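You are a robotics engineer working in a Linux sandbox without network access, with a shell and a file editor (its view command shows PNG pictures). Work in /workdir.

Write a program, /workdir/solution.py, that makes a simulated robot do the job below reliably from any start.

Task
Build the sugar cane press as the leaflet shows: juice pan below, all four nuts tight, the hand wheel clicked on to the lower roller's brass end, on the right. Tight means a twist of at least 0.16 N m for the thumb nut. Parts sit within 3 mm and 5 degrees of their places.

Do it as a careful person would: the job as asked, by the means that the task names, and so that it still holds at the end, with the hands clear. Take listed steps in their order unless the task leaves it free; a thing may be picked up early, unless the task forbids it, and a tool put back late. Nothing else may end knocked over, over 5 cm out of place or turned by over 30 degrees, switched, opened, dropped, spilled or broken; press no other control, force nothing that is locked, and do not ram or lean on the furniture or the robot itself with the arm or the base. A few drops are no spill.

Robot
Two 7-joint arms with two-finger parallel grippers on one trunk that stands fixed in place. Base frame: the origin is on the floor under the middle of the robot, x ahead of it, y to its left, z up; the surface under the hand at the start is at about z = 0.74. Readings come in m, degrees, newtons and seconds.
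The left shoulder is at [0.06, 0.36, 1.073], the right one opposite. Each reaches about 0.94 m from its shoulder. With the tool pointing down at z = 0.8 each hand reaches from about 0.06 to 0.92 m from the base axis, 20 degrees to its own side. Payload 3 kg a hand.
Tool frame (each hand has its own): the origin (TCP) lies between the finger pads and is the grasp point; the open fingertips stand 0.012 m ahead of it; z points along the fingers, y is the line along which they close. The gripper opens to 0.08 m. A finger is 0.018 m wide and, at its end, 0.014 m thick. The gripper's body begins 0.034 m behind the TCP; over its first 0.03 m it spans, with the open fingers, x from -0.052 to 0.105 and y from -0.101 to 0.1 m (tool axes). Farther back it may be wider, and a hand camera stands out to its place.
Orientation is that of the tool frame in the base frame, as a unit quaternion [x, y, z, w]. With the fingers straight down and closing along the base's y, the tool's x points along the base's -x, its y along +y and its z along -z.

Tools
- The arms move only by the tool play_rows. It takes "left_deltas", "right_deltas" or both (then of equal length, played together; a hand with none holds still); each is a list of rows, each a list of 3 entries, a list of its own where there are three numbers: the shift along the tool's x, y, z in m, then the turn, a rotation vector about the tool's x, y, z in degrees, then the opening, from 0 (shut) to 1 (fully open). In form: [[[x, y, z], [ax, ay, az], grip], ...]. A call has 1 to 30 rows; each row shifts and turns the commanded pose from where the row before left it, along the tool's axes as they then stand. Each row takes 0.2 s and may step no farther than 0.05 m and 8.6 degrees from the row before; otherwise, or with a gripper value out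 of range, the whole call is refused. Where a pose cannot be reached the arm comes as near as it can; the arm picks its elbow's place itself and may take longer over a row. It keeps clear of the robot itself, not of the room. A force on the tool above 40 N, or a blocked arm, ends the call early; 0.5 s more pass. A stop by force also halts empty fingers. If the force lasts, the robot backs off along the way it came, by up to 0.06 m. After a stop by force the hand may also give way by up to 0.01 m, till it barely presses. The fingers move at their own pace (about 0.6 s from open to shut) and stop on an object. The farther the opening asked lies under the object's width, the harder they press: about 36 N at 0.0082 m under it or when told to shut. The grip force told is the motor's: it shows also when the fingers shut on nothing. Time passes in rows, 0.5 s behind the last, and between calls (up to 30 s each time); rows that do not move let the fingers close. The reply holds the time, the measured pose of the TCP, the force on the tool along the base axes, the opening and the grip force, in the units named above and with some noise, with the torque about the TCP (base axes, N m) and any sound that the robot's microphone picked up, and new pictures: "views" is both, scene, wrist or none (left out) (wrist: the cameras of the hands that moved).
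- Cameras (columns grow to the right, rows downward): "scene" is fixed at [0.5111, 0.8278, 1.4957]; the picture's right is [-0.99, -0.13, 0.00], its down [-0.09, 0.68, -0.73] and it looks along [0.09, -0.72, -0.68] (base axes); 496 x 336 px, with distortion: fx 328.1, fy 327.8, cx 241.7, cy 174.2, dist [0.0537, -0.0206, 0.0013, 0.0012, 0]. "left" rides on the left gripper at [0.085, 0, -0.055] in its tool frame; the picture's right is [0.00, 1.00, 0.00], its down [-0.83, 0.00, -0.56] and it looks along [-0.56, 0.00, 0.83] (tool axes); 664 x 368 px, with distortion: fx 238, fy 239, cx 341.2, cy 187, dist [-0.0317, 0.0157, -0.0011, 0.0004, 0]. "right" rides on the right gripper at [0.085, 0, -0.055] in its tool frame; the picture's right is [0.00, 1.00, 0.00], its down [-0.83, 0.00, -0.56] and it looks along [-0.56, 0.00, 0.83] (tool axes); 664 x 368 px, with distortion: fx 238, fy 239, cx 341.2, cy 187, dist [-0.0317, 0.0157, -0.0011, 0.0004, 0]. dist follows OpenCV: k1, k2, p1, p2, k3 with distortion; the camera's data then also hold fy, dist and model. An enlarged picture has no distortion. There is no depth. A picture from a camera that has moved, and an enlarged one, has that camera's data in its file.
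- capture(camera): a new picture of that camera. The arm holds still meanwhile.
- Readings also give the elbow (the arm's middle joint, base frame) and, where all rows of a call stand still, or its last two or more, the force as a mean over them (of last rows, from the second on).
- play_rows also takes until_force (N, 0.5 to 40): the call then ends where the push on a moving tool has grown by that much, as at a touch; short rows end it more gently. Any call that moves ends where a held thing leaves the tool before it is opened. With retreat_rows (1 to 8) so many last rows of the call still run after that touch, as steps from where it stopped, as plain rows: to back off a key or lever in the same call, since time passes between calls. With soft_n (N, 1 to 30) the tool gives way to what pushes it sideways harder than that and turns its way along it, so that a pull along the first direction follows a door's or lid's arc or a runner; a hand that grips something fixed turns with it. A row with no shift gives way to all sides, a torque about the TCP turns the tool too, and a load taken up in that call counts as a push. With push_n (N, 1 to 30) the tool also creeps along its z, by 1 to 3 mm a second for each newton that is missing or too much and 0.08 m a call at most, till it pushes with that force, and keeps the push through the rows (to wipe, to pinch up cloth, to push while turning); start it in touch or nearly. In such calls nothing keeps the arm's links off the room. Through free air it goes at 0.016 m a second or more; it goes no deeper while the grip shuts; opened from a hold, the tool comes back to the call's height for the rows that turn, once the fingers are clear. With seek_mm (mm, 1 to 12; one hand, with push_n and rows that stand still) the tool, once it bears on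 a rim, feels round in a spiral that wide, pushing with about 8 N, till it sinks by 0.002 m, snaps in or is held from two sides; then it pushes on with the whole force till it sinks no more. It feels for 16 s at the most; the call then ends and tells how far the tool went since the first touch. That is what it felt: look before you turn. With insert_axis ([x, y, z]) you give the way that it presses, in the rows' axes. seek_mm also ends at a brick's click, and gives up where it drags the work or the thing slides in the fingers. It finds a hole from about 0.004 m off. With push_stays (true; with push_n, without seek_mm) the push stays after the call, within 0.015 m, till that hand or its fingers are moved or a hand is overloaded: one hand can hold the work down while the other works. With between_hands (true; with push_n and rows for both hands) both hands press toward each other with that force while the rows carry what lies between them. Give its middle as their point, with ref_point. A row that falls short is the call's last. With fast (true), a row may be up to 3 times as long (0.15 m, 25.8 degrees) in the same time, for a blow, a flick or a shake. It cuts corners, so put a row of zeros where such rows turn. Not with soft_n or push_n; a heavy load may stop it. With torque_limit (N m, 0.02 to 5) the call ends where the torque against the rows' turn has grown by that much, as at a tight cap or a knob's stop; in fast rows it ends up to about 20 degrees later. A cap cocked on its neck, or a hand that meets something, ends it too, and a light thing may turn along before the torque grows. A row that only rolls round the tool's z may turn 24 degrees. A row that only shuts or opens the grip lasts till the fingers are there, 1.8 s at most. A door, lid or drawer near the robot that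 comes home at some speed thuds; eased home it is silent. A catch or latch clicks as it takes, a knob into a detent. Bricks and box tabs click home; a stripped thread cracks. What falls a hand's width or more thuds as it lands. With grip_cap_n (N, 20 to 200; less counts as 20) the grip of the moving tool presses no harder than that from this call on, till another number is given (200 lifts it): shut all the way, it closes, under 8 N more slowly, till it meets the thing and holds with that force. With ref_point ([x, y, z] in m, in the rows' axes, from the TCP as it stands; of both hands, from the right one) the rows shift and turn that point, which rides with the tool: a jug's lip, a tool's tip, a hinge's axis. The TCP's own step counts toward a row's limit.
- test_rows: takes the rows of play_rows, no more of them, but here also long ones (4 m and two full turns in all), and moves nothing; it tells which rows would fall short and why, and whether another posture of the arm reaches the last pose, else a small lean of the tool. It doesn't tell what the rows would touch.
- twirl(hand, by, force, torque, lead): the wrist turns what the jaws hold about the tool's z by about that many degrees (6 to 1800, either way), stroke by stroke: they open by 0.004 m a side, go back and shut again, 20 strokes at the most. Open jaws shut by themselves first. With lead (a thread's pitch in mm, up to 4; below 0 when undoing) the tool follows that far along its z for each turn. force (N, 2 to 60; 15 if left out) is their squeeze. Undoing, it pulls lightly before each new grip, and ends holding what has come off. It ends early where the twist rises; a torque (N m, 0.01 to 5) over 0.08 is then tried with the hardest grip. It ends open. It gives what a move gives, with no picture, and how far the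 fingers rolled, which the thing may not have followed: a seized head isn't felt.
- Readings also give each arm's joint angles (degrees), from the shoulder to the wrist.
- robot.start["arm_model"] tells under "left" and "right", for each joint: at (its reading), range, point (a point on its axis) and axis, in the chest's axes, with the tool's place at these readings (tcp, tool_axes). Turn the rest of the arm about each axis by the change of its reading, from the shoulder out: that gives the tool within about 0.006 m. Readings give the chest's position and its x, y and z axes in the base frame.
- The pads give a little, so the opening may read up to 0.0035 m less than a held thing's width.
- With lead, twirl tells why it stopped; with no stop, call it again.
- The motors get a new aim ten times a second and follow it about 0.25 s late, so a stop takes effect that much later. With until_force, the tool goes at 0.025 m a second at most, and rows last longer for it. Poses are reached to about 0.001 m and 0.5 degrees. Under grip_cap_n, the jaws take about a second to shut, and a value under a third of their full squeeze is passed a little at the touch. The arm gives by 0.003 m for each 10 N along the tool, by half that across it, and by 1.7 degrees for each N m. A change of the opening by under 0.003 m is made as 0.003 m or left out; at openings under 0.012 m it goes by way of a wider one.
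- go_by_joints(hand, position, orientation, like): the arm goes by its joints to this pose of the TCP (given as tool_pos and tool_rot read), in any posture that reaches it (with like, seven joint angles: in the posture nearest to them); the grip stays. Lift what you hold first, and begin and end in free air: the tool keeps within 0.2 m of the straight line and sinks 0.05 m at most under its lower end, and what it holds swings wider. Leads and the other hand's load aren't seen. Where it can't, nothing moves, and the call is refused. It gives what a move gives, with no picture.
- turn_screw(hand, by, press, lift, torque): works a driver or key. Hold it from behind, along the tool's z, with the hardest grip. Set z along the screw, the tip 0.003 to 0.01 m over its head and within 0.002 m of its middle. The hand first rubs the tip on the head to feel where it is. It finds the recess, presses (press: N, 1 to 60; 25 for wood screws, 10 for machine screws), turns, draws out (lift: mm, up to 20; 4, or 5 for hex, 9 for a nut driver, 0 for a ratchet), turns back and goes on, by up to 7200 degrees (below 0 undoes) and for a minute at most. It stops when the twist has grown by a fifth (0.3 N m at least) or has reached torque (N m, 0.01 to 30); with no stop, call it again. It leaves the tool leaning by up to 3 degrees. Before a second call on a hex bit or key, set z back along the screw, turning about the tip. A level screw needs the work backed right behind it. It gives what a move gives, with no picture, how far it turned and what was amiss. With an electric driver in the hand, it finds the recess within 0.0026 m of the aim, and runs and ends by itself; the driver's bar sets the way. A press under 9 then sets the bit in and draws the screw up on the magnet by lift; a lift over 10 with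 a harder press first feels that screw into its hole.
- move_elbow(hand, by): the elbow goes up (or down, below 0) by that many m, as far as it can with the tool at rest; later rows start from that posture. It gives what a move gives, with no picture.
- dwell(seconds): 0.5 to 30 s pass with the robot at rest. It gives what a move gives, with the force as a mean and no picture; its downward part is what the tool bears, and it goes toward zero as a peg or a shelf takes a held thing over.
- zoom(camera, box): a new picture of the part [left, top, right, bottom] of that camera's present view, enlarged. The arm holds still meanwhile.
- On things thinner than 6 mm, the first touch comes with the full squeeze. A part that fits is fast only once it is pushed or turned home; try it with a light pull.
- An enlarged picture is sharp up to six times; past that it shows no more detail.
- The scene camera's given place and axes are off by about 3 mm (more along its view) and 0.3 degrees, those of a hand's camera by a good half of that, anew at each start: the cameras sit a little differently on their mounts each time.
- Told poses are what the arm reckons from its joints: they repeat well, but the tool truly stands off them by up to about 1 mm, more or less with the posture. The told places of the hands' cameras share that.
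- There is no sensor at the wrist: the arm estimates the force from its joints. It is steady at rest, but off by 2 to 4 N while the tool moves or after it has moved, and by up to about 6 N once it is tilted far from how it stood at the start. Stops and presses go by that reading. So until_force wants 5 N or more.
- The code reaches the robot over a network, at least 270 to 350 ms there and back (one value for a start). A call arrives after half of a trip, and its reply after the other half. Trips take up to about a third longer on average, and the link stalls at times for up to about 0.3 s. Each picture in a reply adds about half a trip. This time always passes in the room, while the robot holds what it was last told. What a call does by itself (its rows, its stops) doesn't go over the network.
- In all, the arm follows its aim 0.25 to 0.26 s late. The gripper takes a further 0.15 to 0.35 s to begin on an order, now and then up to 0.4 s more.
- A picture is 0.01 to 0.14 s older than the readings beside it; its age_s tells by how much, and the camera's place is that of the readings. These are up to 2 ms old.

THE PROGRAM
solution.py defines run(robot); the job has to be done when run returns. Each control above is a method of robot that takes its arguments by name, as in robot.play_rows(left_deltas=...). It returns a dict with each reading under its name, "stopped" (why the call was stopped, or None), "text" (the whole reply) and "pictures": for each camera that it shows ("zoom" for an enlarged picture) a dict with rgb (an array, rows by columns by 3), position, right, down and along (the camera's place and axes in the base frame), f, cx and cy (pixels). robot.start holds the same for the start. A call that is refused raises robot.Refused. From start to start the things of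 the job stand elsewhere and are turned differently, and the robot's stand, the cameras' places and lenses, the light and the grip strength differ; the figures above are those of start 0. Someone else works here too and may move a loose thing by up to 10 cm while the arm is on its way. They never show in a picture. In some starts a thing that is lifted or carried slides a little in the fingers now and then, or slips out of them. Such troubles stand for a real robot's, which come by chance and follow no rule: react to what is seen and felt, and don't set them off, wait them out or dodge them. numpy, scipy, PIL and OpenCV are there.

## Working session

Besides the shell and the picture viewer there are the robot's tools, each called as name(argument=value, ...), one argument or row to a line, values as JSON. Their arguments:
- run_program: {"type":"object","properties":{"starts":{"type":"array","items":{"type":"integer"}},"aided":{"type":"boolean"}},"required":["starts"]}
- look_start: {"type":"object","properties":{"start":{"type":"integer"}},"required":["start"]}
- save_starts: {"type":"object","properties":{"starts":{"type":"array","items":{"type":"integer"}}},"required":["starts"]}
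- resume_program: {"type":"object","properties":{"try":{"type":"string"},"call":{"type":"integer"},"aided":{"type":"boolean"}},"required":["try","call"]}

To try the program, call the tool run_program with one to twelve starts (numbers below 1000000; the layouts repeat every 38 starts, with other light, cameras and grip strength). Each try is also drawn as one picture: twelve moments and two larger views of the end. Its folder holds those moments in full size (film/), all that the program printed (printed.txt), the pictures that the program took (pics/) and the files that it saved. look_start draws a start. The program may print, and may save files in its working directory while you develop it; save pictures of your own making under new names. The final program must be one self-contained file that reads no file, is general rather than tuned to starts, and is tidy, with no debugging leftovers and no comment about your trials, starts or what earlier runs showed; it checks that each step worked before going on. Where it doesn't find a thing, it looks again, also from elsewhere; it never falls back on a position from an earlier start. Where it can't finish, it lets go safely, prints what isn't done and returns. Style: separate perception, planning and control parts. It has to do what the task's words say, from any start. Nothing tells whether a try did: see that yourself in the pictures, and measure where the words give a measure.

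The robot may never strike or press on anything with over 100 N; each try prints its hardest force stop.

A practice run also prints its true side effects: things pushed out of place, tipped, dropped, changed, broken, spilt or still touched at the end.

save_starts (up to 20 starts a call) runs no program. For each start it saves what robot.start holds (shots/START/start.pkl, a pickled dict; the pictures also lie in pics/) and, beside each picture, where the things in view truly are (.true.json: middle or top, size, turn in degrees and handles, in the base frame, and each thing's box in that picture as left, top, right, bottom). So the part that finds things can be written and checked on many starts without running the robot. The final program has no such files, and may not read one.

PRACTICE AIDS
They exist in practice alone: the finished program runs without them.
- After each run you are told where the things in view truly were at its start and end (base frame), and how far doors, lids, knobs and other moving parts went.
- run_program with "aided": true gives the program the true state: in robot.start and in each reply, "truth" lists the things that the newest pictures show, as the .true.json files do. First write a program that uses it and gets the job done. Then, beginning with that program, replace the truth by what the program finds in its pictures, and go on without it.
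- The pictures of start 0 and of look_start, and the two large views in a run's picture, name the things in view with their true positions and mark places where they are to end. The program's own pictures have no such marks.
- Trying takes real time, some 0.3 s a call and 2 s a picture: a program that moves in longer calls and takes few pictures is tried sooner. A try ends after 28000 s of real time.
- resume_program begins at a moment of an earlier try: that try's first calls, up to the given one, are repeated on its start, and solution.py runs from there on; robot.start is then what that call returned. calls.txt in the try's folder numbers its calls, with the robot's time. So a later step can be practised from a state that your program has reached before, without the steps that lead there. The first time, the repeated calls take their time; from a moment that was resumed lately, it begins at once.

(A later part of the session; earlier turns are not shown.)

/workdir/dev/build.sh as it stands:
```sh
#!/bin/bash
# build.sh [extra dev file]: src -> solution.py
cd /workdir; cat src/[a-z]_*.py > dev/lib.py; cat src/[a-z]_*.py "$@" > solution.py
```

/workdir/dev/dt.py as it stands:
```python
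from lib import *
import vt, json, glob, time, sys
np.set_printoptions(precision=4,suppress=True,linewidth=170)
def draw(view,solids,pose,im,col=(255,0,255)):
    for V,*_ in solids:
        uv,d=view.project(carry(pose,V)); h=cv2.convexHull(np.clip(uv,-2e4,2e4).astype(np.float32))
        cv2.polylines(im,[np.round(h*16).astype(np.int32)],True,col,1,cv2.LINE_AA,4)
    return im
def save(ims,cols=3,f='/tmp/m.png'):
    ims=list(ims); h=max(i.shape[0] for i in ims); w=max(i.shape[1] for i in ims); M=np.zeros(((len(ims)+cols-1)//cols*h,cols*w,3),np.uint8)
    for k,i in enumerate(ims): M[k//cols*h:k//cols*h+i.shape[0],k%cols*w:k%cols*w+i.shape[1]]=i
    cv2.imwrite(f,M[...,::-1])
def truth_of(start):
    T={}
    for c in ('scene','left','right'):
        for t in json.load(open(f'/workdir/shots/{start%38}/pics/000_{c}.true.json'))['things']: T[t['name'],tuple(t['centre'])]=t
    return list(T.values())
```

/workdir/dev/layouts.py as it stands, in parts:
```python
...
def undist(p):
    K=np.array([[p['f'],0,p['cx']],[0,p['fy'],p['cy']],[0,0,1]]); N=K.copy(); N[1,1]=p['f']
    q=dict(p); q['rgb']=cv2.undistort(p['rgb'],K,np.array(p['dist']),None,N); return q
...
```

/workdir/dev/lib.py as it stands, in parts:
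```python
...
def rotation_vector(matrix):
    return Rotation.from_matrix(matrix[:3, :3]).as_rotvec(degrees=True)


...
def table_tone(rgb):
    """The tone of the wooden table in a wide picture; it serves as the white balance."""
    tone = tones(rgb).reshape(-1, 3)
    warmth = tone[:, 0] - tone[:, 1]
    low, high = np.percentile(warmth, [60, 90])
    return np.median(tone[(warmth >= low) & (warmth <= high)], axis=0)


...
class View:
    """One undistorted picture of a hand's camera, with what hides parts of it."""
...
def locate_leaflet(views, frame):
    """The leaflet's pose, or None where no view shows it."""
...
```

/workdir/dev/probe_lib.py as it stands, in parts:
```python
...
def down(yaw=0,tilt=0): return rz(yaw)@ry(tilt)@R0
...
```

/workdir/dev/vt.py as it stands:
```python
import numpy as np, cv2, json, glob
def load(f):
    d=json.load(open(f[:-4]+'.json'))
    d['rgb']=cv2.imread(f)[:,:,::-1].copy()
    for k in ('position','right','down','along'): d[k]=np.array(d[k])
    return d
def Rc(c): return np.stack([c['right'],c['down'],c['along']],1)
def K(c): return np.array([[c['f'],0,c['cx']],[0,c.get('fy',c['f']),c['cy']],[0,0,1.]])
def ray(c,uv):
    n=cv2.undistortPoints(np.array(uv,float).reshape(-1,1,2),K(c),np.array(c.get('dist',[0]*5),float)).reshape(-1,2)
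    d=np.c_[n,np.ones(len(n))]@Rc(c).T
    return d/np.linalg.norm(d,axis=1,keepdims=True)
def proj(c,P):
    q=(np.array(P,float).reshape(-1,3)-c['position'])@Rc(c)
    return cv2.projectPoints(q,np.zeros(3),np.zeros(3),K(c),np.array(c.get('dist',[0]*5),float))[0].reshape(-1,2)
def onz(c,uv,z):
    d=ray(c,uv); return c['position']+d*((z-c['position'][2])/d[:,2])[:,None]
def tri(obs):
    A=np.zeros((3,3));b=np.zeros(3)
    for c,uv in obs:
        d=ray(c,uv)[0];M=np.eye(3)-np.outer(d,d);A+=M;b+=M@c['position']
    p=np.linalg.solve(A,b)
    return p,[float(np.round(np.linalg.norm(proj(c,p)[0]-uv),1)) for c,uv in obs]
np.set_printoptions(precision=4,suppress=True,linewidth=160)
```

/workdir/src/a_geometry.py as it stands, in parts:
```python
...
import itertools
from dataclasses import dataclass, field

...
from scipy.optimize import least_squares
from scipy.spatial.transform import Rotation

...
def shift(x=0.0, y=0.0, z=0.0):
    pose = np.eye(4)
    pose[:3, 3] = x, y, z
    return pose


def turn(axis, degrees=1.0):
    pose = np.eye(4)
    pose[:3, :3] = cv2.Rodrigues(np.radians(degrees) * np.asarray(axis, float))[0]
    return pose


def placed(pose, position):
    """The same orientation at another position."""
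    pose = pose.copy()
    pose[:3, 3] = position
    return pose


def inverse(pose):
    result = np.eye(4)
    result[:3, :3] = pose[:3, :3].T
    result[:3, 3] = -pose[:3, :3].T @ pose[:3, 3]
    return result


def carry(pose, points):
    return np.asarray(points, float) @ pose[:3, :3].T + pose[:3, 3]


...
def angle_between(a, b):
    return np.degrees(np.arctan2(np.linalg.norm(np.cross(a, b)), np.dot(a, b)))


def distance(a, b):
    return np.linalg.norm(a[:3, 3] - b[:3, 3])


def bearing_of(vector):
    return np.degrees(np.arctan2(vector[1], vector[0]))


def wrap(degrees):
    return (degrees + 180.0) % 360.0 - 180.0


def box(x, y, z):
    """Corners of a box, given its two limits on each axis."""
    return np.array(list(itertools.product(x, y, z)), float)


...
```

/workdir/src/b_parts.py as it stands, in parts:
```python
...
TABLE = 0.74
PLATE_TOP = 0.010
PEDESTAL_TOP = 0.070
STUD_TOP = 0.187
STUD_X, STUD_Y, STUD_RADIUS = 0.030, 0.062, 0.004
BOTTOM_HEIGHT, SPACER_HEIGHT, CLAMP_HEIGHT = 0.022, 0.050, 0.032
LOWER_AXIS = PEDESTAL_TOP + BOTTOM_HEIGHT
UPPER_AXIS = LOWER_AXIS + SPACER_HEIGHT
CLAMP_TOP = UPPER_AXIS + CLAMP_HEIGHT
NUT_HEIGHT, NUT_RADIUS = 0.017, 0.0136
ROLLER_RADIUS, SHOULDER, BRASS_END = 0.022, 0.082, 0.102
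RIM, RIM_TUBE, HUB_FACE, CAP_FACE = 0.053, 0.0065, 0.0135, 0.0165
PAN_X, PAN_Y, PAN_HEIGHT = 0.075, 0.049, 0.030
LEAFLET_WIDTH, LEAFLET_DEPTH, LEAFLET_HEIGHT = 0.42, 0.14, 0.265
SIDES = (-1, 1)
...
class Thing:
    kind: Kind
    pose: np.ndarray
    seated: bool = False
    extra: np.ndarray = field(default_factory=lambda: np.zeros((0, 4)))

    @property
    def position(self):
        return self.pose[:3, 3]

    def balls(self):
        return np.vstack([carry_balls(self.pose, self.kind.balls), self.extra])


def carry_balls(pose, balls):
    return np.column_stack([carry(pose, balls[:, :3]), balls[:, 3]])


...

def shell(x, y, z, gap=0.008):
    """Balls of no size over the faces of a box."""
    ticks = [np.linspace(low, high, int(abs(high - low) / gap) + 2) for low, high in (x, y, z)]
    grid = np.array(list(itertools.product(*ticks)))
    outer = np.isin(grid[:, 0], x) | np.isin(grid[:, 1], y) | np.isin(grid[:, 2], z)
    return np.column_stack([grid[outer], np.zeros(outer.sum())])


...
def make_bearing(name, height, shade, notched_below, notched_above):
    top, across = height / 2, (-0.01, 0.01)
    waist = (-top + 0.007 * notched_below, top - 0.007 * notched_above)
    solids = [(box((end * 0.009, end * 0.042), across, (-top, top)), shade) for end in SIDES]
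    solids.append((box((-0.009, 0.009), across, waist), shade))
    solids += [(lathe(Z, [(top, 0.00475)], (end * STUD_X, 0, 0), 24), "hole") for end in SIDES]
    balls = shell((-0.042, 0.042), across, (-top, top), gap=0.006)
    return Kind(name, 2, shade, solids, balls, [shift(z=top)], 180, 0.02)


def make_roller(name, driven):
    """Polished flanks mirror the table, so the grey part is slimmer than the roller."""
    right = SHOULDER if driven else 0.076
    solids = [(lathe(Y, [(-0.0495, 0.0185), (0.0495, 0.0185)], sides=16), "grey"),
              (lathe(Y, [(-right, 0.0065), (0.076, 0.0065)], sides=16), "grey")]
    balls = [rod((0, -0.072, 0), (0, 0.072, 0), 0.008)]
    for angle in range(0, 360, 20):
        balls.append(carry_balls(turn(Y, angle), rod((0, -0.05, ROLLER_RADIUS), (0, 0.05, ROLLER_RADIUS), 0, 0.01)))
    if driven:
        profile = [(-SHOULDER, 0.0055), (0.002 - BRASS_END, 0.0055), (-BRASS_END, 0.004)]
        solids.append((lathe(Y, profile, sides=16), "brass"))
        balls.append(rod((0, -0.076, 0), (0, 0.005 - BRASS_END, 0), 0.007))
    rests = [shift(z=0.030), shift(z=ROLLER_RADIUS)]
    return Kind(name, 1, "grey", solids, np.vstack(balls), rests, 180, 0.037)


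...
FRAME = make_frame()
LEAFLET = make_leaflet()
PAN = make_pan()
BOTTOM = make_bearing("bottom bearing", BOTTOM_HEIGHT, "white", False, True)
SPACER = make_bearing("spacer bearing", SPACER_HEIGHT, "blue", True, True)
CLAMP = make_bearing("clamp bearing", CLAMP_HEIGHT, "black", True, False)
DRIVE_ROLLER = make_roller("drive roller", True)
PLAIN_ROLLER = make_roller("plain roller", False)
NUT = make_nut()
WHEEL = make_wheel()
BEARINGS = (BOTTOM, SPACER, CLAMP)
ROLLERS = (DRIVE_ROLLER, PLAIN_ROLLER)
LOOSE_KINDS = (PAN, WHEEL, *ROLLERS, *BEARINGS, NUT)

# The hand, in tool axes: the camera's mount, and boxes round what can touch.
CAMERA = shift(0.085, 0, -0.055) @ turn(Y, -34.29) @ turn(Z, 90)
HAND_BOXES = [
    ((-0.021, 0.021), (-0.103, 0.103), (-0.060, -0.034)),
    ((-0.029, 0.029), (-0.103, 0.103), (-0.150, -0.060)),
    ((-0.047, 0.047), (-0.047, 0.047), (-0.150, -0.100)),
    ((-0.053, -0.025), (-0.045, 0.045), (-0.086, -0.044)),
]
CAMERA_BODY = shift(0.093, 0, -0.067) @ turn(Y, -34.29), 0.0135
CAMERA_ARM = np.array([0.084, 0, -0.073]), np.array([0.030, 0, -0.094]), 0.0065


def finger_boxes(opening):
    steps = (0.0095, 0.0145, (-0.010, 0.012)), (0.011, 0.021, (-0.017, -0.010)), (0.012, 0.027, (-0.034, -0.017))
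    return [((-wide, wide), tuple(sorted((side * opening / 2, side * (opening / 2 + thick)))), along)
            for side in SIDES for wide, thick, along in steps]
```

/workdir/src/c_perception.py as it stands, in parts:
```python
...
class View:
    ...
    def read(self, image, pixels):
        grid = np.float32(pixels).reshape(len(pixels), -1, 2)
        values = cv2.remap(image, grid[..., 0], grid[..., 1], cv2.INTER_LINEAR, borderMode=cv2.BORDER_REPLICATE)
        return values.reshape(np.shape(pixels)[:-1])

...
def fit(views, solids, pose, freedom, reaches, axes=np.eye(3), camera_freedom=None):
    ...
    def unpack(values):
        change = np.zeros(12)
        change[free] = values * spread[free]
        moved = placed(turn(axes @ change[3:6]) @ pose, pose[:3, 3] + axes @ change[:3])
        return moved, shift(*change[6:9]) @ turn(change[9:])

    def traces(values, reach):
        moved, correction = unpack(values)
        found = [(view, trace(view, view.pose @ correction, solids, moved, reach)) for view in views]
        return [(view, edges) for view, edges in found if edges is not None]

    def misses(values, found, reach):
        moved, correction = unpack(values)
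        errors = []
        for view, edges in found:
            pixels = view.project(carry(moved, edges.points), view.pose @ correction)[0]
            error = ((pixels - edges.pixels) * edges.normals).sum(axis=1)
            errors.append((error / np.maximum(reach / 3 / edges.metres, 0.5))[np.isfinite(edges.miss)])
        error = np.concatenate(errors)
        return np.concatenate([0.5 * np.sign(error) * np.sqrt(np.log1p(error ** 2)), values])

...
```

View /tmp/m.png

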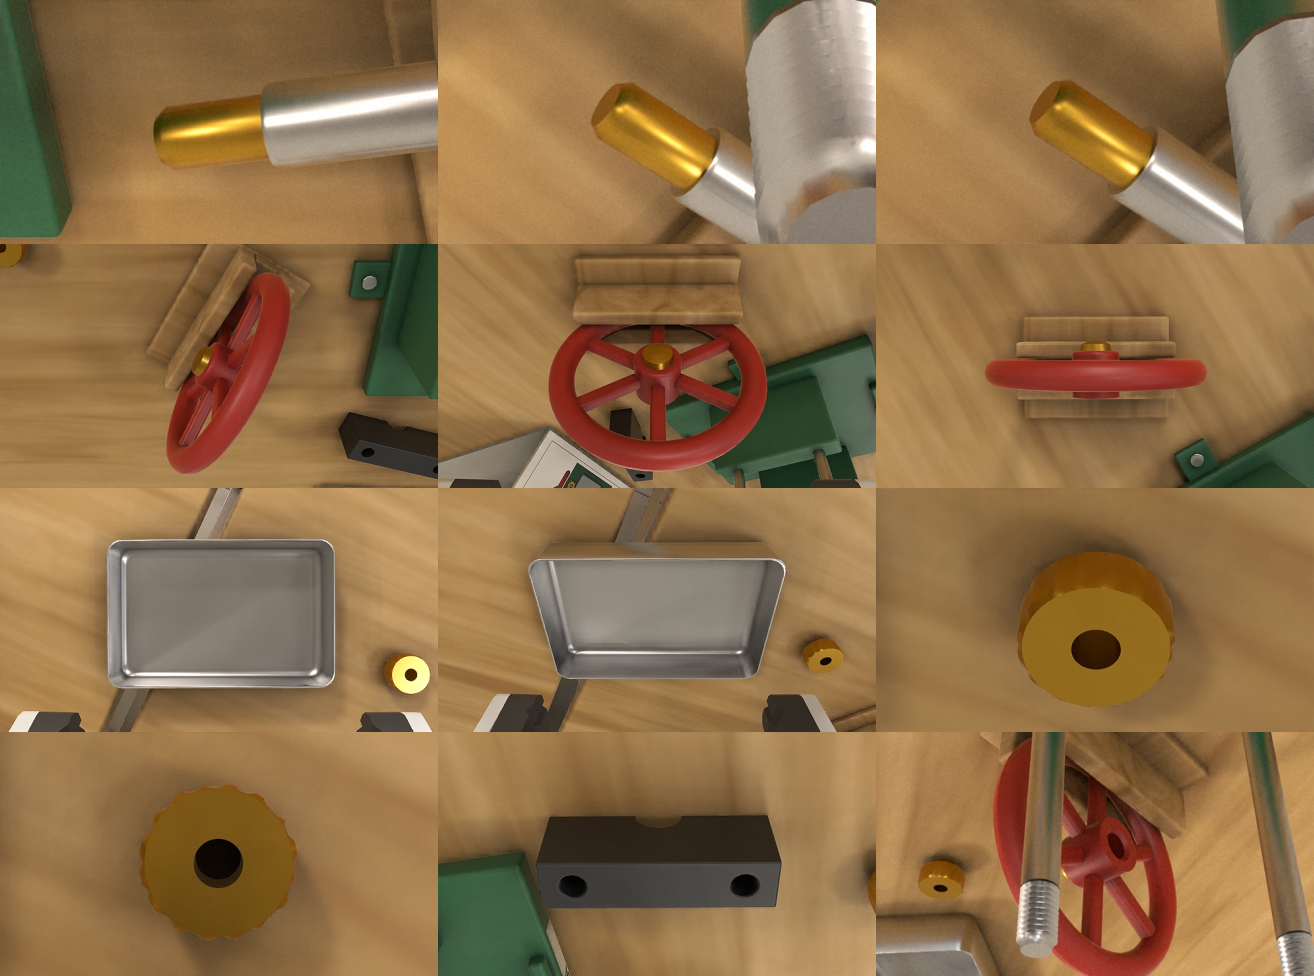

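```bash
cd /workdir; python - <<'EOF'
import re
s=open('src/b_parts.py').read()
s=s.replace("0.42, 0.14, 0.265","0.42, 0.155, 0.265")
s=s.replace('''    seated: bool = False
    extra: np.ndarray = field(default_factory=lambda: np.zeros((0, 4)))
''','''    seated: bool = False
''')
s=s.replace("return np.vstack([carry_balls(self.pose, self.kind.balls), self.extra])","return carry_balls(self.pose, self.kind.balls)")
s=s.replace("def shell(x, y, z, gap=0.008):","def shell(x, y, z, gap=0.005):").replace("(-top, top), gap=0.006)","(-top, top))")
s=s.replace("ROLLER_RADIUS), 0, 0.01)))","ROLLER_RADIUS), 0, 0.007)))")
s=s.replace('''    ((-0.053, -0.025), (-0.045, 0.045), (-0.086, -0.044)),
''','''    ((0.0, 0.092), (-0.030, 0.030), (-0.150, -0.108)),
    ((-0.053, -0.025), (-0.045, 0.045), (-0.086, -0.044)),
''')
s=s.replace('''CAMERA_BODY = shift(0.093, 0, -0.067) @ turn(Y, -34.29), 0.0135
CAMERA_ARM = np.array([0.084, 0, -0.073]), np.array([0.030, 0, -0.094]), 0.0065
''','''HAND_RODS = [
    ((0.093, -0.002, -0.067), (0.093, 0.002, -0.067), 0.019),
    ((0.084, 0, -0.073), (0.030, 0, -0.094), 0.0065),
    ((0, 0, -0.160), (0, 0, -0.240), 0.052),
]
''')
s=s.replace('''
# The hand, in tool axes: the camera's mount, and boxes round what can touch.''','''
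# What a part stands in at the start, in the part's own axes.
STANDS = {WHEEL: shell((-0.05, 0.05), (-0.035, 0.035), (-0.065, -0.031), gap=0.008),
          **dict.fromkeys(ROLLERS, shell((-0.03, 0.03), (-0.062, 0.062), (-0.030, -0.014), gap=0.008))}

# The hand, in tool axes: the camera's mount, and boxes and rods round what can touch.''')
open('src/b_parts.py','w').write(s)
s=open('src/a_geometry.py').read()
s=s.replace("from dataclasses import dataclass, field","from dataclasses import dataclass")
s=s.replace('''def inverse(pose):''','''def moved(pose, step):
    """The same orientation after a step in the base frame."""
    return placed(pose, pose[:3, 3] + step)


def inverse(pose):''')
s=s.replace('''def bearing_of(''','''def swing(a, b):
    """The angle between two orientations."""
    return np.degrees(np.arccos(np.clip((np.sum(a[:3, :3] * b[:3, :3]) - 1) / 2, -1, 1)))


def bearing_of(''')
open('src/a_geometry.py','w').write(s)
s=open('src/c_perception.py').read()
s=s.replace("moved = placed(turn(axes","result = placed(turn(axes").replace("return moved, shift(*change","return result, shift(*change").replace("moved, correction = unpack","guess, correction = unpack").replace("solids, moved, reach","solids, guess, reach").replace("carry(moved, edges","carry(guess, edges")
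open('src/c_perception.py','w').write(s)
EOF
cat > src/d_planning.py <<'EOF'


# ============================================================================
# Planning
# ============================================================================

TRAVEL_MARGIN = 0.010   # room kept round the hand on its way
WORK_MARGIN = 0.003     # room kept round it where it takes or seats a part
HOVER = 0.075           # height from which a part is looked at and taken


def pointing(heading, tilt=0.0):
    """The tool pointing down. At heading 180 its camera is on the far side, and a tilt leans it back."""
    return turn(Z, heading) @ turn(Y, tilt + 180)


def lean_and_heading(pose):
    """Splits an orientation into a lean from straight down (a rotation vector) and a heading."""
    axis = np.cross(-Z, pose[:3, 2])
    lean = axis / (np.linalg.norm(axis) + 1e-12) * angle_between(-Z, pose[:3, 2])
    return lean, bearing_of(-(turn(lean, -1) @ pose)[:3, 0])


def glide(start, end, long_way=False, stride=0.02, sweep=7.0):
    """Poses along the straight line from start to end; start is left out."""
    (first_lean, first_heading), (last_lean, last_heading) = lean_and_heading(start), lean_and_heading(end)
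    spin = wrap(last_heading - first_heading)
    spin -= 360 * np.sign(spin) * long_way
    count = int(max(distance(start, end) / stride, (abs(spin) + np.linalg.norm(last_lean - first_lean)) / sweep)) + 1
    return [placed(turn(first_lean + (last_lean - first_lean) * part) @ pointing(first_heading + spin * part),
                   start[:3, 3] + (end[:3, 3] - start[:3, 3]) * part) for part in np.arange(1, count + 1) / count]


# ---- The arms ------------------------------------------------------------------

@dataclass
class Posture:
    joints: np.ndarray
    tool: np.ndarray
    points: np.ndarray   # a point on each joint's axis
    axes: np.ndarray


class Arm:
    """The joint model of one arm, kept clear of its limits and of a straight elbow."""

    def __init__(self, model, chest):
        self.home = np.array(model["at"])
        self.low, self.high = (np.array(model["range"]) + (8, -8)).T
        self.low[3] = 42
        self.points = carry(chest, model["point"])
        self.axes = np.array(model["axis"]) @ chest[:3, :3].T
        self.tool = shift(*model["tcp"])
        self.tool[:3, :3] = Rotation.from_matrix(np.array(model["tool_axes"]).T).as_matrix()
        self.tool = chest @ self.tool
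        self.shoulder = self.points[0]

    def posture(self, joints):
        rotation, offset, points, axes = np.eye(3), np.zeros(3), [], []
        for point, axis, angle in zip(self.points, self.axes, np.radians(joints - self.home)):
            points.append(rotation @ point + offset)
            axes.append(rotation @ axis)
            rotation = rotation @ cv2.Rodrigues(axis * angle)[0]
            offset = points[-1] - rotation @ point
        tool = shift(*offset)
        tool[:3, :3] = rotation
        return Posture(joints, tool @ self.tool, np.array(points), np.array(axes))

    def reach(self, pose, joints, rounds=8):
        """The posture near these joints that puts the tool at the pose, or None."""
        free = np.ones(7)
        for _ in range(rounds):
            posture = self.posture(joints)
            miss = np.concatenate([pose[:3, 3] - posture.tool[:3, 3],
                                   0.3 * cv2.Rodrigues(pose[:3, :3] @ posture.tool[:3, :3].T)[0][:, 0]])
            if np.linalg.norm(miss) < 0.0006:
                return posture
            effect = np.vstack([np.cross(posture.axes, posture.tool[:3, 3] - posture.points).T, 0.3 * posture.axes.T]) * free
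            step = np.degrees(effect.T @ np.linalg.solve(effect @ effect.T + 2e-5 * np.eye(6), miss))
            wanted = joints + step * min(1.0, 15 / (np.abs(step).max() + 1e-9))
            joints = np.clip(wanted, self.low, self.high)
            free = np.where(joints == wanted, 1.0, 0.05)
        return None

    def reach_afresh(self, pose):
        """The same from an easy posture, turned toward the pose."""
        joints = np.array([bearing_of(pose[:3, 3] - self.shoulder) * self.axes[0, 2], 15, 0, 100, 0, 65, -45])
        easy = self.posture(joints)
        spin = wrap(lean_and_heading(pose)[1] - lean_and_heading(easy.tool)[1]) * np.sign(easy.axes[6, 2])
        joints[6] = np.clip(joints[6] + spin, self.low[6], self.high[6])
        return self.reach(pose, joints, rounds=25)

    def strain(self, posture):
        """Grows as the posture nears a joint's limit or the wrist lies straight."""
        slack = np.minimum(posture.joints - self.low, self.high - posture.joints)
        return float(np.sum(np.clip(1 - slack / 25, 0, 1)) + np.clip(1 - abs(posture.joints[5]) / 25, 0, 1))


# ---- What is in the way --------------------------------------------------------

def box_gap(balls, limits):
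    """The least distance from the balls to any of the boxes."""
    limits = np.asarray(limits)
    outside = np.maximum(np.maximum(limits[..., 0] - balls[:, None, :3], balls[:, None, :3] - limits[..., 1]), 0)
    return (np.sqrt((outside ** 2).sum(axis=2)).min(axis=1) - balls[:, 3]).min(initial=1.0)


def rod_gap(balls, start, end, radius):
    line, offsets = np.subtract(end, start), balls[:, :3] - start
    along = np.clip(offsets @ line / (line @ line), 0, 1)
    return (np.linalg.norm(offsets - along[:, None] * line, axis=1) - balls[:, 3]).min(initial=1.0) - radius


@dataclass
class Load:
    """A part in the fingers."""
    kind: Kind
    pose: np.ndarray   # in tool axes


class Room:
    """Measures the gaps between a hand and the things, the table and the wall."""

    def __init__(self, balls, wall):
        self.balls, self.wall = balls, wall
        self.tree = cKDTree(balls[:, :3])

    def near(self, pose, centre, radius):
        """The balls round a point, in the axes of the pose."""
        return carry_balls(inverse(pose), self.balls[self.tree.query_ball_point(carry(pose, centre), radius)])

    def hand_gap(self, tool, opening):
        fingers = finger_boxes(opening)
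        balls = self.near(tool, (0, 0, -0.11), 0.20)
        body, tips = (carry(tool, np.vstack([box(*limits) for limits in boxes])) for boxes in (HAND_BOXES, fingers))
        return min(box_gap(balls, HAND_BOXES + fingers), *(rod_gap(balls, *limits) for limits in HAND_RODS),
                   body[:, 2].min() - TABLE, (tips[:, 2].min() - TABLE) * 2.5, self.wall - body[:, 0].max())

    def wrist_gap(self, posture):
        elbow, wrist, flange = posture.points[3], posture.points[4], carry(posture.tool, (0, 0, -0.207))
        motor = 0.045 * posture.axes[5]
        rods = (wrist, flange, 0.056), (wrist - motor, wrist + motor, 0.056), (wrist, elbow, 0.075)
        balls = self.near(np.eye(4), wrist, 0.3)
        return min(*(rod_gap(balls, *limits) for limits in rods), wrist[2] - 0.08 - TABLE, self.wall - wrist[0] - 0.07)

    def part_gap(self, kind, pose):
        """The gap round the box that encloses a part; the table is left out."""
        centres, radii = kind.balls[:, :3], kind.balls[:, 3:]
        limits = np.column_stack([(centres - radii).min(axis=0), (centres + radii).max(axis=0)])
        return box_gap(self.near(pose, (0, 0, 0), np.abs(limits).max() * 1.5 + 0.03), [limits])

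    def load_gap(self, tool, load):
        pose = tool @ load.pose
        balls = carry_balls(pose, load.kind.balls)
        return min(self.part_gap(load.kind, pose), (balls[:, 2] - balls[:, 3]).min() - TABLE)


def follow(arm, room, joints, poses, opening, margin, load=None):
    """The last posture of a way through the poses, or None where one is blocked or out of reach."""
    for pose in poses[::-1]:
        if room.hand_gap(pose, opening) < margin or (load and room.load_gap(pose, load) < margin):
            return None
    posture = None
    for pose in poses:
        posture = arm.reach(pose, joints)
        if posture is None or np.abs(posture.joints - joints).max() > 30 or room.wrist_gap(posture) < margin:
            return None
        joints = posture.joints
    return posture


def routes(arm, room, joints, start, end, opening, load=None):
    """Free ways from start to end, the low and direct ones first, each as (poses, last posture)."""
    margin = min(TRAVEL_MARGIN, *(0.7 * room.hand_gap(pose, opening) for pose in (start, end)),
                 *(0.7 * room.load_gap(pose, load) for pose in (start, end) if load))
    goal = arm.reach_afresh(end)
    if goal is None:
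        return
    spin = wrap(lean_and_heading(end)[1] - lean_and_heading(start)[1]) * np.sign(goal.axes[6, 2])
    long_way = abs(joints[6] + spin - goal.joints[6]) > 180
    lowest = max(start[2, 3], end[2, 3])
    heights = [None] + [height for height in np.arange(lowest, TABLE + 0.42, 0.035)]
    for height, bow in itertools.product(heights, (0, 0.07, 0.16)):
        first, last = (pose if height is None else moved(pose, Z * (height - pose[2, 3])) for pose in (start, end))
        across = glide(first, last, long_way)
        for index, pose in enumerate(across):
            inward = (arm.shoulder - pose[:3, 3]) * (1, 1, 0)
            pose[:3, 3] += inward / np.linalg.norm(inward) * bow * np.sin(np.pi * (index + 1) / len(across))
        poses = across if height is None else glide(start, first) + across + glide(last, end)
        posture = follow(arm, room, joints, poses, opening, margin, load)
        if posture is not None:
            yield poses, posture


def viewpoints(point, span, tilts=(24, 10, 38, 0)):
    """Tool poses from which the camera sees a point from that far, in the part that the fingers leave free."""
    for tilt, heading in itertools.product(tilts, (180, 150, -150, 120, -120, 90, -90, 45, -45, 0)):
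        tool = pointing(heading, tilt)
        camera = tool @ CAMERA @ turn(X, 10)
        yield placed(tool, point - span * camera[:3, 2] - camera[:3, 3])


# ---- Ways to hold a part, and its places in the press --------------------------

@dataclass
class Handling:
    width: float        # of what the fingers close on
    grips: list         # tool poses, in the part's axes, with which it can be seated
    spare_grips: list   # further ones, good for moving it about on the table
    symmetries: list    # turns of the part that change nothing
    seats: list         # its places, in the frame's axes
    entry: np.ndarray   # from a seat to where the part starts to go in


def bearing_handling(height, level, depth):
    """Held by one end with the hand leaning back, the studs pass between fingers, body and camera."""
    grips = [shift(-0.034, 0, height / 2 - depth) @ pointing(180, tilt) for tilt in (38, 43)]
    spare = [shift(along, 0, height / 2 - depth) @ pointing(heading, tilt)
             for along in (0, -0.025) for heading in (0, 180) for tilt in (0, 20, -20, 38)]
    seats = [shift(0, side * STUD_Y, level + height / 2) for side in SIDES]
    return Handling(0.020, grips, spare, [np.eye(4), turn(Z, 180)], seats, Z * (STUD_TOP - level + 0.018))


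def roller_handling(level, ends):
    grips = [shift(0, -side * 0.003, 0.002) @ pointing(side * 90) for side in SIDES]
    spare = [shift(0, along, 0.002) @ pointing(side * 90, tilt)
             for along in (0, -0.025, 0.025) for side in SIDES for tilt in (0, 20, -20)]
    symmetries = [turn(Z, end) @ turn(Y, roll) for end in ends for roll in (0, 10, -10, 20, -20, 32, -32)]
    return Handling(2 * ROLLER_RADIUS, grips, spare, symmetries, [shift(z=level)], Z * (STUD_TOP - level + 0.034))


def pan_handling():
    pinch = PAN_HEIGHT / 2 - 0.008
    grips = [shift(0.001 - PAN_X, 0, pinch) @ pointing(side * 90) for side in SIDES]
    spare = [shift(along, 0.001 - PAN_Y, pinch) @ pointing(heading, tilt)
             for along in (0, -0.04, 0.04) for heading in (0, 180) for tilt in (0, 20, -20)]
    return Handling(0.002, grips, spare, [np.eye(4), turn(Z, 180)], [shift(z=PLATE_TOP + PAN_HEIGHT / 2)], Z * 0.19)


def nut_handling():
    grip = shift(z=0.0145 - NUT_HEIGHT / 2)
    spare = [shift(z=0.003) @ grip @ pointing(0, tilt) for tilt in (18, -18, 33, -33)]
    seats = [shift(end * STUD_X, side * STUD_Y, CLAMP_TOP + NUT_HEIGHT / 2) for end in SIDES[::-1] for side in SIDES]
    return Handling(2 * NUT_RADIUS, [grip @ pointing(0)], spare, [turn(Z, angle) for angle in range(0, 360, 15)],
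                    seats, Z * (STUD_TOP - CLAMP_TOP + 0.022))


def wheel_handling():
    grips = [shift(z=RIM) @ pointing(heading) for heading in (180, 0)]
    return Handling(2 * RIM_TUBE, grips, [], [turn(Y, angle) for angle in range(-80, 50, 10)],
                    [shift(0, -SHOULDER - HUB_FACE, LOWER_AXIS)], -Y * 0.032)


HANDLING = {
    PAN: pan_handling(),
    BOTTOM: bearing_handling(BOTTOM_HEIGHT, PEDESTAL_TOP, 0.0045),
    DRIVE_ROLLER: roller_handling(LOWER_AXIS, (0,)),
    SPACER: bearing_handling(SPACER_HEIGHT, LOWER_AXIS, 0.011),
    PLAIN_ROLLER: roller_handling(UPPER_AXIS, (0, 180)),
    CLAMP: bearing_handling(CLAMP_HEIGHT, UPPER_AXIS, 0.007),
    NUT: nut_handling(),
    WHEEL: wheel_handling(),
}
JAW_ROOM, RELEASE_ROOM = 0.014, 0.006


@dataclass
class Stance:
    """A hand at a part, with a measure of how awkward that is."""
    cost: float
    tool: np.ndarray
    posture: Posture


def stances(arm, room, handling, pose, grip, opening, entry):
    """The workable tool poses for one grip on a part at a pose, the easiest first."""
    found = []
    for symmetry in handling.symmetries:
        tool = pose @ symmetry @ grip
        lean = angle_between(-Z, tool[:3, 2])
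        if lean > 75:
            continue
        gap = min(room.hand_gap(moved(tool, entry * part), opening) for part in (0, 0.12, 0.3, 0.6, 1))
        posture = arm.reach_afresh(tool) if gap >= WORK_MARGIN else None
        outer = posture and arm.reach(moved(tool, entry), posture.joints, rounds=15)
        if outer and min(room.wrist_gap(posture), room.wrist_gap(outer)) > 0.006:
            strain = max(arm.strain(posture), arm.strain(outer))
            found.append(Stance(strain + lean / 40 + 0.006 / gap, tool, posture))
    return sorted(found, key=lambda stance: stance.cost)
EOF
sed -i 's/^from scipy.spatial.transform import Rotation/from scipy.spatial import cKDTree\nfrom scipy.spatial.transform import Rotation/' src/a_geometry.py
cat > dev/t_plan.py <<'EOF'
from dt import *
import pickle
L=pickle.load(open('/workdir/dev/layouts.pkl','rb'))
KN={k.name:k for k in LOOSE_KINDS}
def things_of(o):
    out=[]
    for t in o['truth']:
        k=KN.get(t['name'])
        if k is None: continue
        yaw=t['yaw']
        if k in BEARINGS or k is PAN: yaw+=90
        if k in ROLLERS: yaw=wrap(yaw+180)
        if k is WHEEL: yaw-=90
        p=placed(turn(Z,yaw),t['centre'])
        if k is DRIVE_ROLLER: p=p@shift(y=0.013)
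        out.append(Thing(k,p))
    return out
if __name__=='__main__':
  for s in map(int,sys.argv[1:]) if sys.argv[1:] else L:
    o=L[s]; fr=o['frame']; things=things_of(o); chest=shift(*o['start']['chest position'])
    arms={h:Arm(o['model'][h],chest) for h in ('left','right')}
    leaf=shift(fr[0,3]+0.135+(0.06 if s==34 else 0.03),fr[1,3]+0.04,TABLE)
    fixed=[carry_balls(fr,FRAME.balls),carry_balls(leaf,LEAFLET.balls)]+[carry_balls(t.pose,STANDS[t.kind]) for t in things if t.kind in STANDS]
    line=f'{s:2d} '; t0=time.time()
    for k,H in HANDLING.items():
        for seat in H.seats:
            best=None
            for t in things:
                if t.kind is not k or t.seated: continue
                room=Room(np.vstack(fixed+[u.balls() for u in things if u is not t]),leaf[0,3]+0.19)
                for h,arm in arms.items():
                    for g in H.grips:
                        a=stances(arm,room,H,t.pose,g,H.width+JAW_ROOM,Z*HOVER)
                        b=a and stances(arm,room,H,moved(fr@seat,Z*0.012*(k is BOTTOM)),g,H.width+RELEASE_ROOM,H.entry)
                        if b and (best is None or a[0].cost+b[0].cost<best[0]): best=(a[0].cost+b[0].cost,h,t)
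            if best is None:
                t=next(t for t in things if t.kind is k and not t.seated); line+=f'{k.name[:3].upper()}:---- '
            else: t=best[2]; line+=f'{k.name[:3]}:{best[1][0]}{best[0]:.1f} '
            t.pose=fr@seat; t.seated=True
    print(line,round(time.time()-t0))
EOF
cd dev; ./build.sh; export OMP_NUM_THREADS=1; python - <<'EOF'
from t_plan import *
for t in things_of(L[0]):
    if t.kind in (WHEEL,DRIVE_ROLLER,PAN): print(t.kind.name,t.pose[:3,1])
EOF
python t_plan.py 0 1 2 3
```

```text
juice pan [-0.0523 -0.9986  0.    ]
drive roller [0.3907 0.9205 0.    ]
hand wheel [-0.2588  0.9659  0.    ]
 0 jui:r1.4 bot:l5.0 bot:l5.0 dri:l2.2 spa:l4.0 spa:r3.8 PLA:---- cla:l3.6 cla:l4.0 thu:r2.1 thu:l2.1 thu:l2.1 thu:r2.4 HAN:----  12
 1 jui:r1.5 bot:l4.2 BOT:---- dri:r2.8 spa:l3.5 SPA:---- pla:l2.4 cla:r3.3 CLA:---- thu:l2.1 thu:l2.1 thu:l2.1 thu:l2.5 HAN:----  9
 2 jui:r1.5 bot:l5.4 BOT:---- dri:l2.2 spa:l3.9 spa:l6.4 pla:l2.2 cla:r3.7 cla:r3.9 thu:r2.1 thu:l2.1 thu:l2.1 thu:l2.1 HAN:----  9
 3 JUI:---- bot:l5.0 bot:l5.0 dri:l2.2 spa:l4.2 SPA:---- PLA:---- cla:l3.8 cla:l4.8 thu:l2.1 thu:l2.1 thu:l2.1 thu:r2.2 HAN:----  10
```

```bash
cd /workdir/dev; export OMP_NUM_THREADS=1; cat > t_why.py <<'EOF'
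from t_plan import *
def setup(s):
    o=L[s]; fr=o['frame']; things=things_of(o); chest=shift(*o['start']['chest position'])
    arms={h:Arm(o['model'][h],chest) for h in ('left','right')}
    leaf=shift(fr[0,3]+0.135+(0.06 if s==34 else 0.03),fr[1,3]+0.04,TABLE)
    fixed=[carry_balls(fr,FRAME.balls),carry_balls(leaf,LEAFLET.balls)]+[carry_balls(t.pose,STANDS[t.kind]) for t in things if t.kind in STANDS]
    return fr,things,arms,fixed,leaf
def why(arm,room,tool,op):
    p=arm.reach_afresh(tool); return 'gap %.4f'%room.hand_gap(tool,op), None if p is None else (p.joints.round(0),round(room.wrist_gap(p),3))
if __name__=='__main__':
  for s in (0,1,3):
    fr,things,arms,fixed,leaf=setup(s); print(s,fr[:3,3])
    for k,H in HANDLING.items():
        for seat in H.seats:
            t=next(t for t in things if t.kind is k and not t.seated)
            room=Room(np.vstack(fixed+[u.balls() for u in things if u is not t]),leaf[0,3]+0.19)
            if k is WHEEL and s<3:
                for g in H.grips:
                    print(' pick',why(arms['right'],room,t.pose@g,0.027))
                    for a in (-50,-60,-70,-80): print('  seat',a,why(arms['right'],room,fr@seat@turn(Y,a)@g,0.019))
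            if (k is PLAIN_ROLLER and s==0) or (k is PAN and s==3):
                print(k.name,t.position)
                for g in H.grips:
                    for sy in (H.symmetries[0:7:2] if k is not PAN else H.symmetries): print('  pick',why(arms['left' if k is not PAN else 'right'],room,t.pose@sy@g,H.width+JAW_ROOM))
                    print('  seat',why(arms['left'],room,fr@seat@g,H.width+0.006))
            t.pose=fr@seat; t.seated=True
EOF
python t_why.py
```

```text
0 [0.7076 0.0427 0.74  ]
plain roller [0.812 0.221 0.77 ]
  pick ('gap -0.0033', (array([  10.,   63.,   -0.,   63.,   -0.,   54., -103.]), np.float64(0.048)))
  pick ('gap 0.0000', (array([   9.,   58.,    1.,   77.,    2.,   36., -105.]), np.float64(0.048)))
  pick ('gap 0.0000', (array([   7.,   56.,    4.,   85.,    5.,   20., -109.]), np.float64(0.049)))
  pick ('gap -0.0038', (array([   2.,   56.,   11.,   92.,    9.,    2., -117.]), np.float64(0.052)))
  seat ('gap 0.0086', (array([ 26.,  42.,  -0.,  84.,  -0.,  54., -64.]), np.float64(0.096)))
  pick ('gap -0.0011', (array([11., 63., -0., 64.,  0., 53., 78.]), np.float64(0.044)))
  pick ('gap 0.0000', (array([10., 58.,  1., 77.,  2., 35., 75.]), np.float64(0.044)))
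  pick ('gap 0.0000', (array([ 8., 55.,  4., 86.,  5., 19., 71.]), np.float64(0.045)))
  pick ('gap -0.0038', (array([ 2., 56., 11., 92.,  9.,  1., 64.]), np.float64(0.049)))
  seat ('gap 0.0086', (array([ 35.,  43., -12.,  83.,  10.,  55., 111.]), np.float64(0.099)))
 pick ('gap 0.0214', (array([  16.,   55.,   -0.,   64.,   -0.,   60., -179.]), np.float64(0.109)))
  seat -50 ('gap 0.0000', (array([ 81.,  61., -66., 115., -52., -19., -71.]), np.float64(0.117)))
  seat -60 ('gap 0.0000', (array([ 89.,  73., -67., 122., -15., -25., -92.]), np.float64(0.131)))
  seat -70 ('gap 0.0000', (array([  59.,   39.,  -29.,  113., -132.,   35.,  -10.]), np.float64(0.116)))
  seat -80 ('gap 0.0000', (array([  59.,   41.,  -25.,  116., -134.,   51.,   -6.]), np.float64(0.129)))
 pick ('gap 0.0214', (array([16., 55., -0., 64., -0., 60.,  1.]), np.float64(0.109)))
  seat -50 ('gap 0.0000', (array([ 81.,  61., -66., 115., -52., -19., 109.]), np.float64(0.117)))
  seat -60 ('gap 0.0000', (array([ 89.,  73., -67., 122., -15., -25.,  87.]), np.float64(0.131)))
  seat -70 ('gap 0.0000', None)
  seat -80 ('gap 0.0000', None)
1 [0.5562 0.0894 0.74  ]
 pick ('gap 0.0149', (array([  34.,   15.,   -0.,  135.,   -0.,   30., -157.]), np.float64(0.108)))
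  seat -50 ('gap 0.0000', (array([  63.,   22.,  -23.,  128., -107.,   25.,  -36.]), np.float64(0.108)))
  seat -60 ('gap 0.0000', (array([  63.,   23.,  -18.,  131., -116.,   38.,  -24.]), np.float64(0.111)))
  seat -70 ('gap 0.0000', (array([  64.,   26.,  -15.,  132., -120.,   52.,  -17.]), np.float64(0.118)))
  seat -80 ('gap 0.0000', (array([  65.,   31.,  -13.,  133., -121.,   65.,  -11.]), np.float64(0.116)))
 pick ('gap 0.0149', (array([ 34.,  15.,  -0., 135.,  -0.,  30.,  23.]), np.float64(0.108)))
  seat -50 ('gap 0.0000', (array([110.,  58., -73., 136., -44., -15., 111.]), np.float64(0.117)))
  seat -60 ('gap 0.0000', None)
  seat -70 ('gap 0.0000', None)
  seat -80 ('gap 0.0000', None)
3 [0.6559 0.0906 0.74  ]
juice pan [ 0.634 -0.285  0.755]
  pick ('gap 0.0250', (array([  3.,  30.,   0., 132.,   0.,  18.,  56.]), np.float64(0.149)))
  pick ('gap 0.0250', (array([  11.,   43.,    0.,  103.,    0.,   33., -116.]), np.float64(0.109)))
  seat ('gap 0.0000', (array([ 27.,  35.,   0., 117.,   0.,  27., -62.]), np.float64(0.034)))
  pick ('gap 0.0250', (array([   3.,   30.,   -0.,  132.,    0.,   18., -124.]), np.float64(0.149)))
  pick ('gap 0.0250', (array([ 11.,  43.,   0., 103.,   0.,  33.,  64.]), np.float64(0.109)))
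  seat ('gap 0.0000', (array([ 36.,  36.,  -8., 117.,  10.,  28., 111.]), np.float64(0.034)))
```

```bash
cd /workdir/dev; export OMP_NUM_THREADS=1; python - <<'EOF'
from t_why import *
fr,things,arms,fixed,leaf=setup(3)
for t in things: print(t.kind.name,t.position-fr[:3,3])
print(rotation_vector(fr))
H=HANDLING[PAN]; tool=fr@H.seats[0]@H.grips[0]
for nm,b in [('frame',fixed[0]),('leaf',fixed[1])]+[(t.kind.name,t.balls()) for t in things]:
    g=Room(b,2).hand_gap(tool,0.008)
    if g<0.02: print(nm,g)
EOF
python - <<'EOF'
import sys; sys.argv=['x']
exec(open('layouts.py').read().split('out={}')[0])
import pickle
O=pickle.load(open('layouts.pkl','rb'))
for s,o in O.items():
    d=pickle.load(open(f'/workdir/shots/{s}/start.pkl','rb'))
    V=[View(undist(d['pictures'][h]),np.eye(4),table_tone(d['pictures'][h]['rgb']),0.08) for h in ('left','right')]
    Lf=locate_leaflet(V,o['frame']); T=[t for t in o['truth'] if t['name']=='leaflet']
    print(s,None if Lf is None else (Lf[:2,3]-o['frame'][:2,3]).round(3),[(np.array(t['centre'][:2])-o['frame'][:2,3]-[0.0965,0]).round(3) for t in T],end=' | ')
    o['leaflet']=Lf
pickle.dump(O,open('layouts.pkl','wb'))
EOF
```

```text
juice pan [-0.0219 -0.3756  0.015 ]
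bottom bearing [-0.0839  0.2714  0.011 ]
bottom bearing [-0.1929  0.3304  0.011 ]
spacer bearing [-0.1019  0.0254  0.025 ]
spacer bearing [-0.2049  0.1634  0.025 ]
clamp bearing [-0.1839  0.0594  0.016 ]
clamp bearing [-0.0869 -0.2286  0.016 ]
drive roller [0.0264 0.2907 0.03  ]
plain roller [0.1021 0.2654 0.03  ]
thumb nut [-0.1629 -0.0666  0.008 ]
thumb nut [-0.1759 -0.2226  0.008 ]
thumb nut [-0.1369 -0.1506  0.008 ]
thumb nut [-0.1479 -0.3156  0.008 ]
hand wheel [ 0.0971 -0.2016  0.065 ]
[0.     0.     0.2835]
frame 0.005000000000000008
spacer bearing 0.0
0 [0.219 0.004] [] | 1 [0.197 0.095] [] | 2 [0.204 0.031] [] | 3 [0.199 0.066] [] | 4 [0.172 0.082] [] | 5 [ 0.167 -0.119] [] | 6 [0.223 0.023] [array([0.224, 0.017])] | 7 [ 0.195 -0.049] [] | 8 [0.203 0.108] [] | 9 [0.218 0.01 ] [] | 10 [ 0.133 -0.073] [] | 11 [0.214 0.074] [array([0.214, 0.083])] | 12 [0.182 0.001] [] | 13 [0.204 0.013] [] | 14 [ 0.17  -0.006] [array([ 0.171, -0.008])] | 15 [0.134 0.136] [array([0.134, 0.136])] | 16 [0.197 0.107] [] | 17 [0.221 0.017] [] | 18 None [] | 19 [0.217 0.029] [] | 20 [0.197 0.076] [] | 21 [ 0.171 -0.048] [] | 22 [0.186 0.104] [] | 23 [0.217 0.058] [] | 24 [ 0.189 -0.022] [] | 25 [ 0.199 -0.109] [] | 26 [0.205 0.048] [] | 27 [ 0.143 -0.088] [] | 28 [0.179 0.087] [array([0.18 , 0.083])] | 29 [0.182 0.126] [] | 30 None [] | 31 [ 0.187 -0.05 ] [] | 32 [0.219 0.028] [] | 33 [0.128 0.117] [] | 34 [ 0.201 -0.03 ] [] | 35 [ 0.145 -0.074] [] | 36 [0.203 0.056] [] | 37 [ 0.203 -0.039] [] | 
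```

```bash
cd /workdir/dev; export OMP_NUM_THREADS=1; python - <<'EOF'
from dt import *
import pickle
for s in (0,1,5,9,20,33):
    d=pickle.load(open(f'/workdir/shots/{s}/start.pkl','rb'))
    for h in ('left','right'):
        p=d['pictures'][h]; v=View(p,np.eye(4),(0,0,0),0.08); a=Arm(d['arm_model'][h],shift(*d['chest position']))
        e=inverse(placed(a.tool,d[h+'_tool_pos']))@v.tool
        print(s,h,(e[:3,3]*1e3).round(2),rotation_vector(e).round(2),p['f'],p['rgb'].shape,(a.tool[:3,3]-d[h+'_tool_pos']).round(4),d[h+'_tool_pos'],d['chest position'])
EOF
cat /workdir/runs/007_start8/printed.txt | cut -c1-400 | head -30
```

```text
0 left [0.07 0.24 0.46] [0.04 0.01 0.03] 238.0 (368, 664, 3) [-0.0001  0.     -0.0001] [0.6113, 0.1602, 1.0946] [-0.0001, -0.0, 1.073]
0 right [-0.09  0.58  0.01] [0.05 0.02 0.02] 238.0 (368, 664, 3) [ 0.0001  0.     -0.0001] [0.585, -0.2818, 1.0791] [-0.0001, -0.0, 1.073]
1 left [ 0.31 -0.28  0.37] [0.02 0.06 0.04] 238.0 (368, 664, 3) [ 0.0001 -0.0002  0.    ] [0.5591, 0.2909, 1.1621] [0.0001, -0.0001, 1.0731]
1 right [ 0.78 -0.41 -0.18] [0.02 0.07 0.05] 238.0 (368, 664, 3) [-0.0001 -0.0001  0.0003] [0.6561, -0.2385, 1.1221] [0.0001, -0.0001, 1.0731]
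5 left [0.01 0.76 0.38] [-0.02  0.1  -0.05] 238.0 (368, 664, 3) [0.     0.     0.0001] [0.6706, 0.1791, 1.0686] [0.0001, -0.0001, 1.073]
5 right [-0.47  0.43  0.29] [-0.03  0.12 -0.06] 238.0 (368, 664, 3) [ 0.0001 -0.0003 -0.0001] [0.5146, -0.3024, 1.0976] [0.0001, -0.0001, 1.073]
9 left [0.74 0.31 0.46] [-0.03  0.09  0.01] 238.0 (368, 664, 3) [-0.0001 -0.0001  0.    ] [0.5658, 0.1586, 1.1367] [-0.0001, -0.0001, 1.0729]
9 right [1.18 0.22 0.32] [-0.02  0.1   0.01] 238.0 (368, 664, 3) [-0.0002 -0.0002 -0.0002] [0.4718, -0.2251, 1.0673] [-0.0001, -0.0001, 1.0729]
20 left [-0.22 -0.66  0.23] [-0.03  0.1   0.04] 238.0 (368, 664, 3) [ 0.0001  0.     -0.0001] [0.6622, 0.1149, 1.1321] [0.0, 0.0001, 1.073]
20 right [ 0.03 -0.74  0.21] [-0.04  0.12  0.02] 238.0 (368, 664, 3) [ 0.      0.0001 -0.    ] [0.4643, -0.3465, 1.1222] [0.0, 0.0001, 1.073]
33 left [-0.25  0.1   0.67] [0.07 0.18 0.  ] 238.0 (368, 664, 3) [ 0.      0.0001 -0.0003] [0.4075, 0.0538, 1.1114] [-0.0, 0.0002, 1.0729]
33 right [-0.62  0.21  0.72] [0.1  0.19 0.01] 238.0 (368, 664, 3) [ 0.0001  0.0004 -0.0002] [0.408, -0.3869, 1.0866] [-0.0, 0.0002, 1.0729]
right at [ 0.5005 -0.1196  1.0502] err mm [0.5 0.4 0.2] deg [ 0.   -0.23  0.  ] F [-0.4, 1.0, 0.5] w 0.0799 J [20.4, -6.6, 8.0, 129.4, 1.0, 56.9, 27.9] None
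left at [0.5001 0.3    1.1502] err mm [0.1 0.  0.2] deg [0.11 0.   0.  ] F [-0.1, 2.4, 0.9] w 0.0799 J [0.1, -20.9, 6.8, 128.7, 2.4, 72.0, 5.7] None
left at [0.4799 0.2806 1.2294] err mm [-0.1 -0.1  0. ] deg [ 0.09 -0.39 -0.26] F [0.1, 0.7, -0.1] w 0.0799 J [28.7, -29.0, -31.1, 129.4, 36.4, 77.9, -98.1] None
right at [ 0.5005 -0.1198  1.0503] err mm [0.5 0.2 0.3] deg [-0.    0.16 -0.08] F [-0.5, 0.6, 0.8] w 0.0799 J [15.3, -6.5, 13.0, 129.2, 1.8, 57.4, 117.3] None
right at [ 0.4999 -0.1211  1.0501] err mm [-0.1 -1.1  0.1] deg [  0.     0.   128.64] F [-0.5, 0.4, 0.2] w 0.0195 J [-80.8, -98.6, 61.8, 122.0, 82.0, 118.4, 118.7] None
None
None
None
None
{'stopped': None, 'text': 'right hand would fall short: row 1, 2 (row 1: joint 2, 7 at its end (1 is at the shoulder); short by 0.491 m and 1.0 degrees; another posture of the arm reaches the last pose)', 'right hand would fall short': 'row 1, 2 (row 1: joint 2, 7 at its end (1 is at the shoulder); short by 0.491 m and 1.0 degrees; another posture of the arm reaches the last pose)', 'truth': [{'na
```

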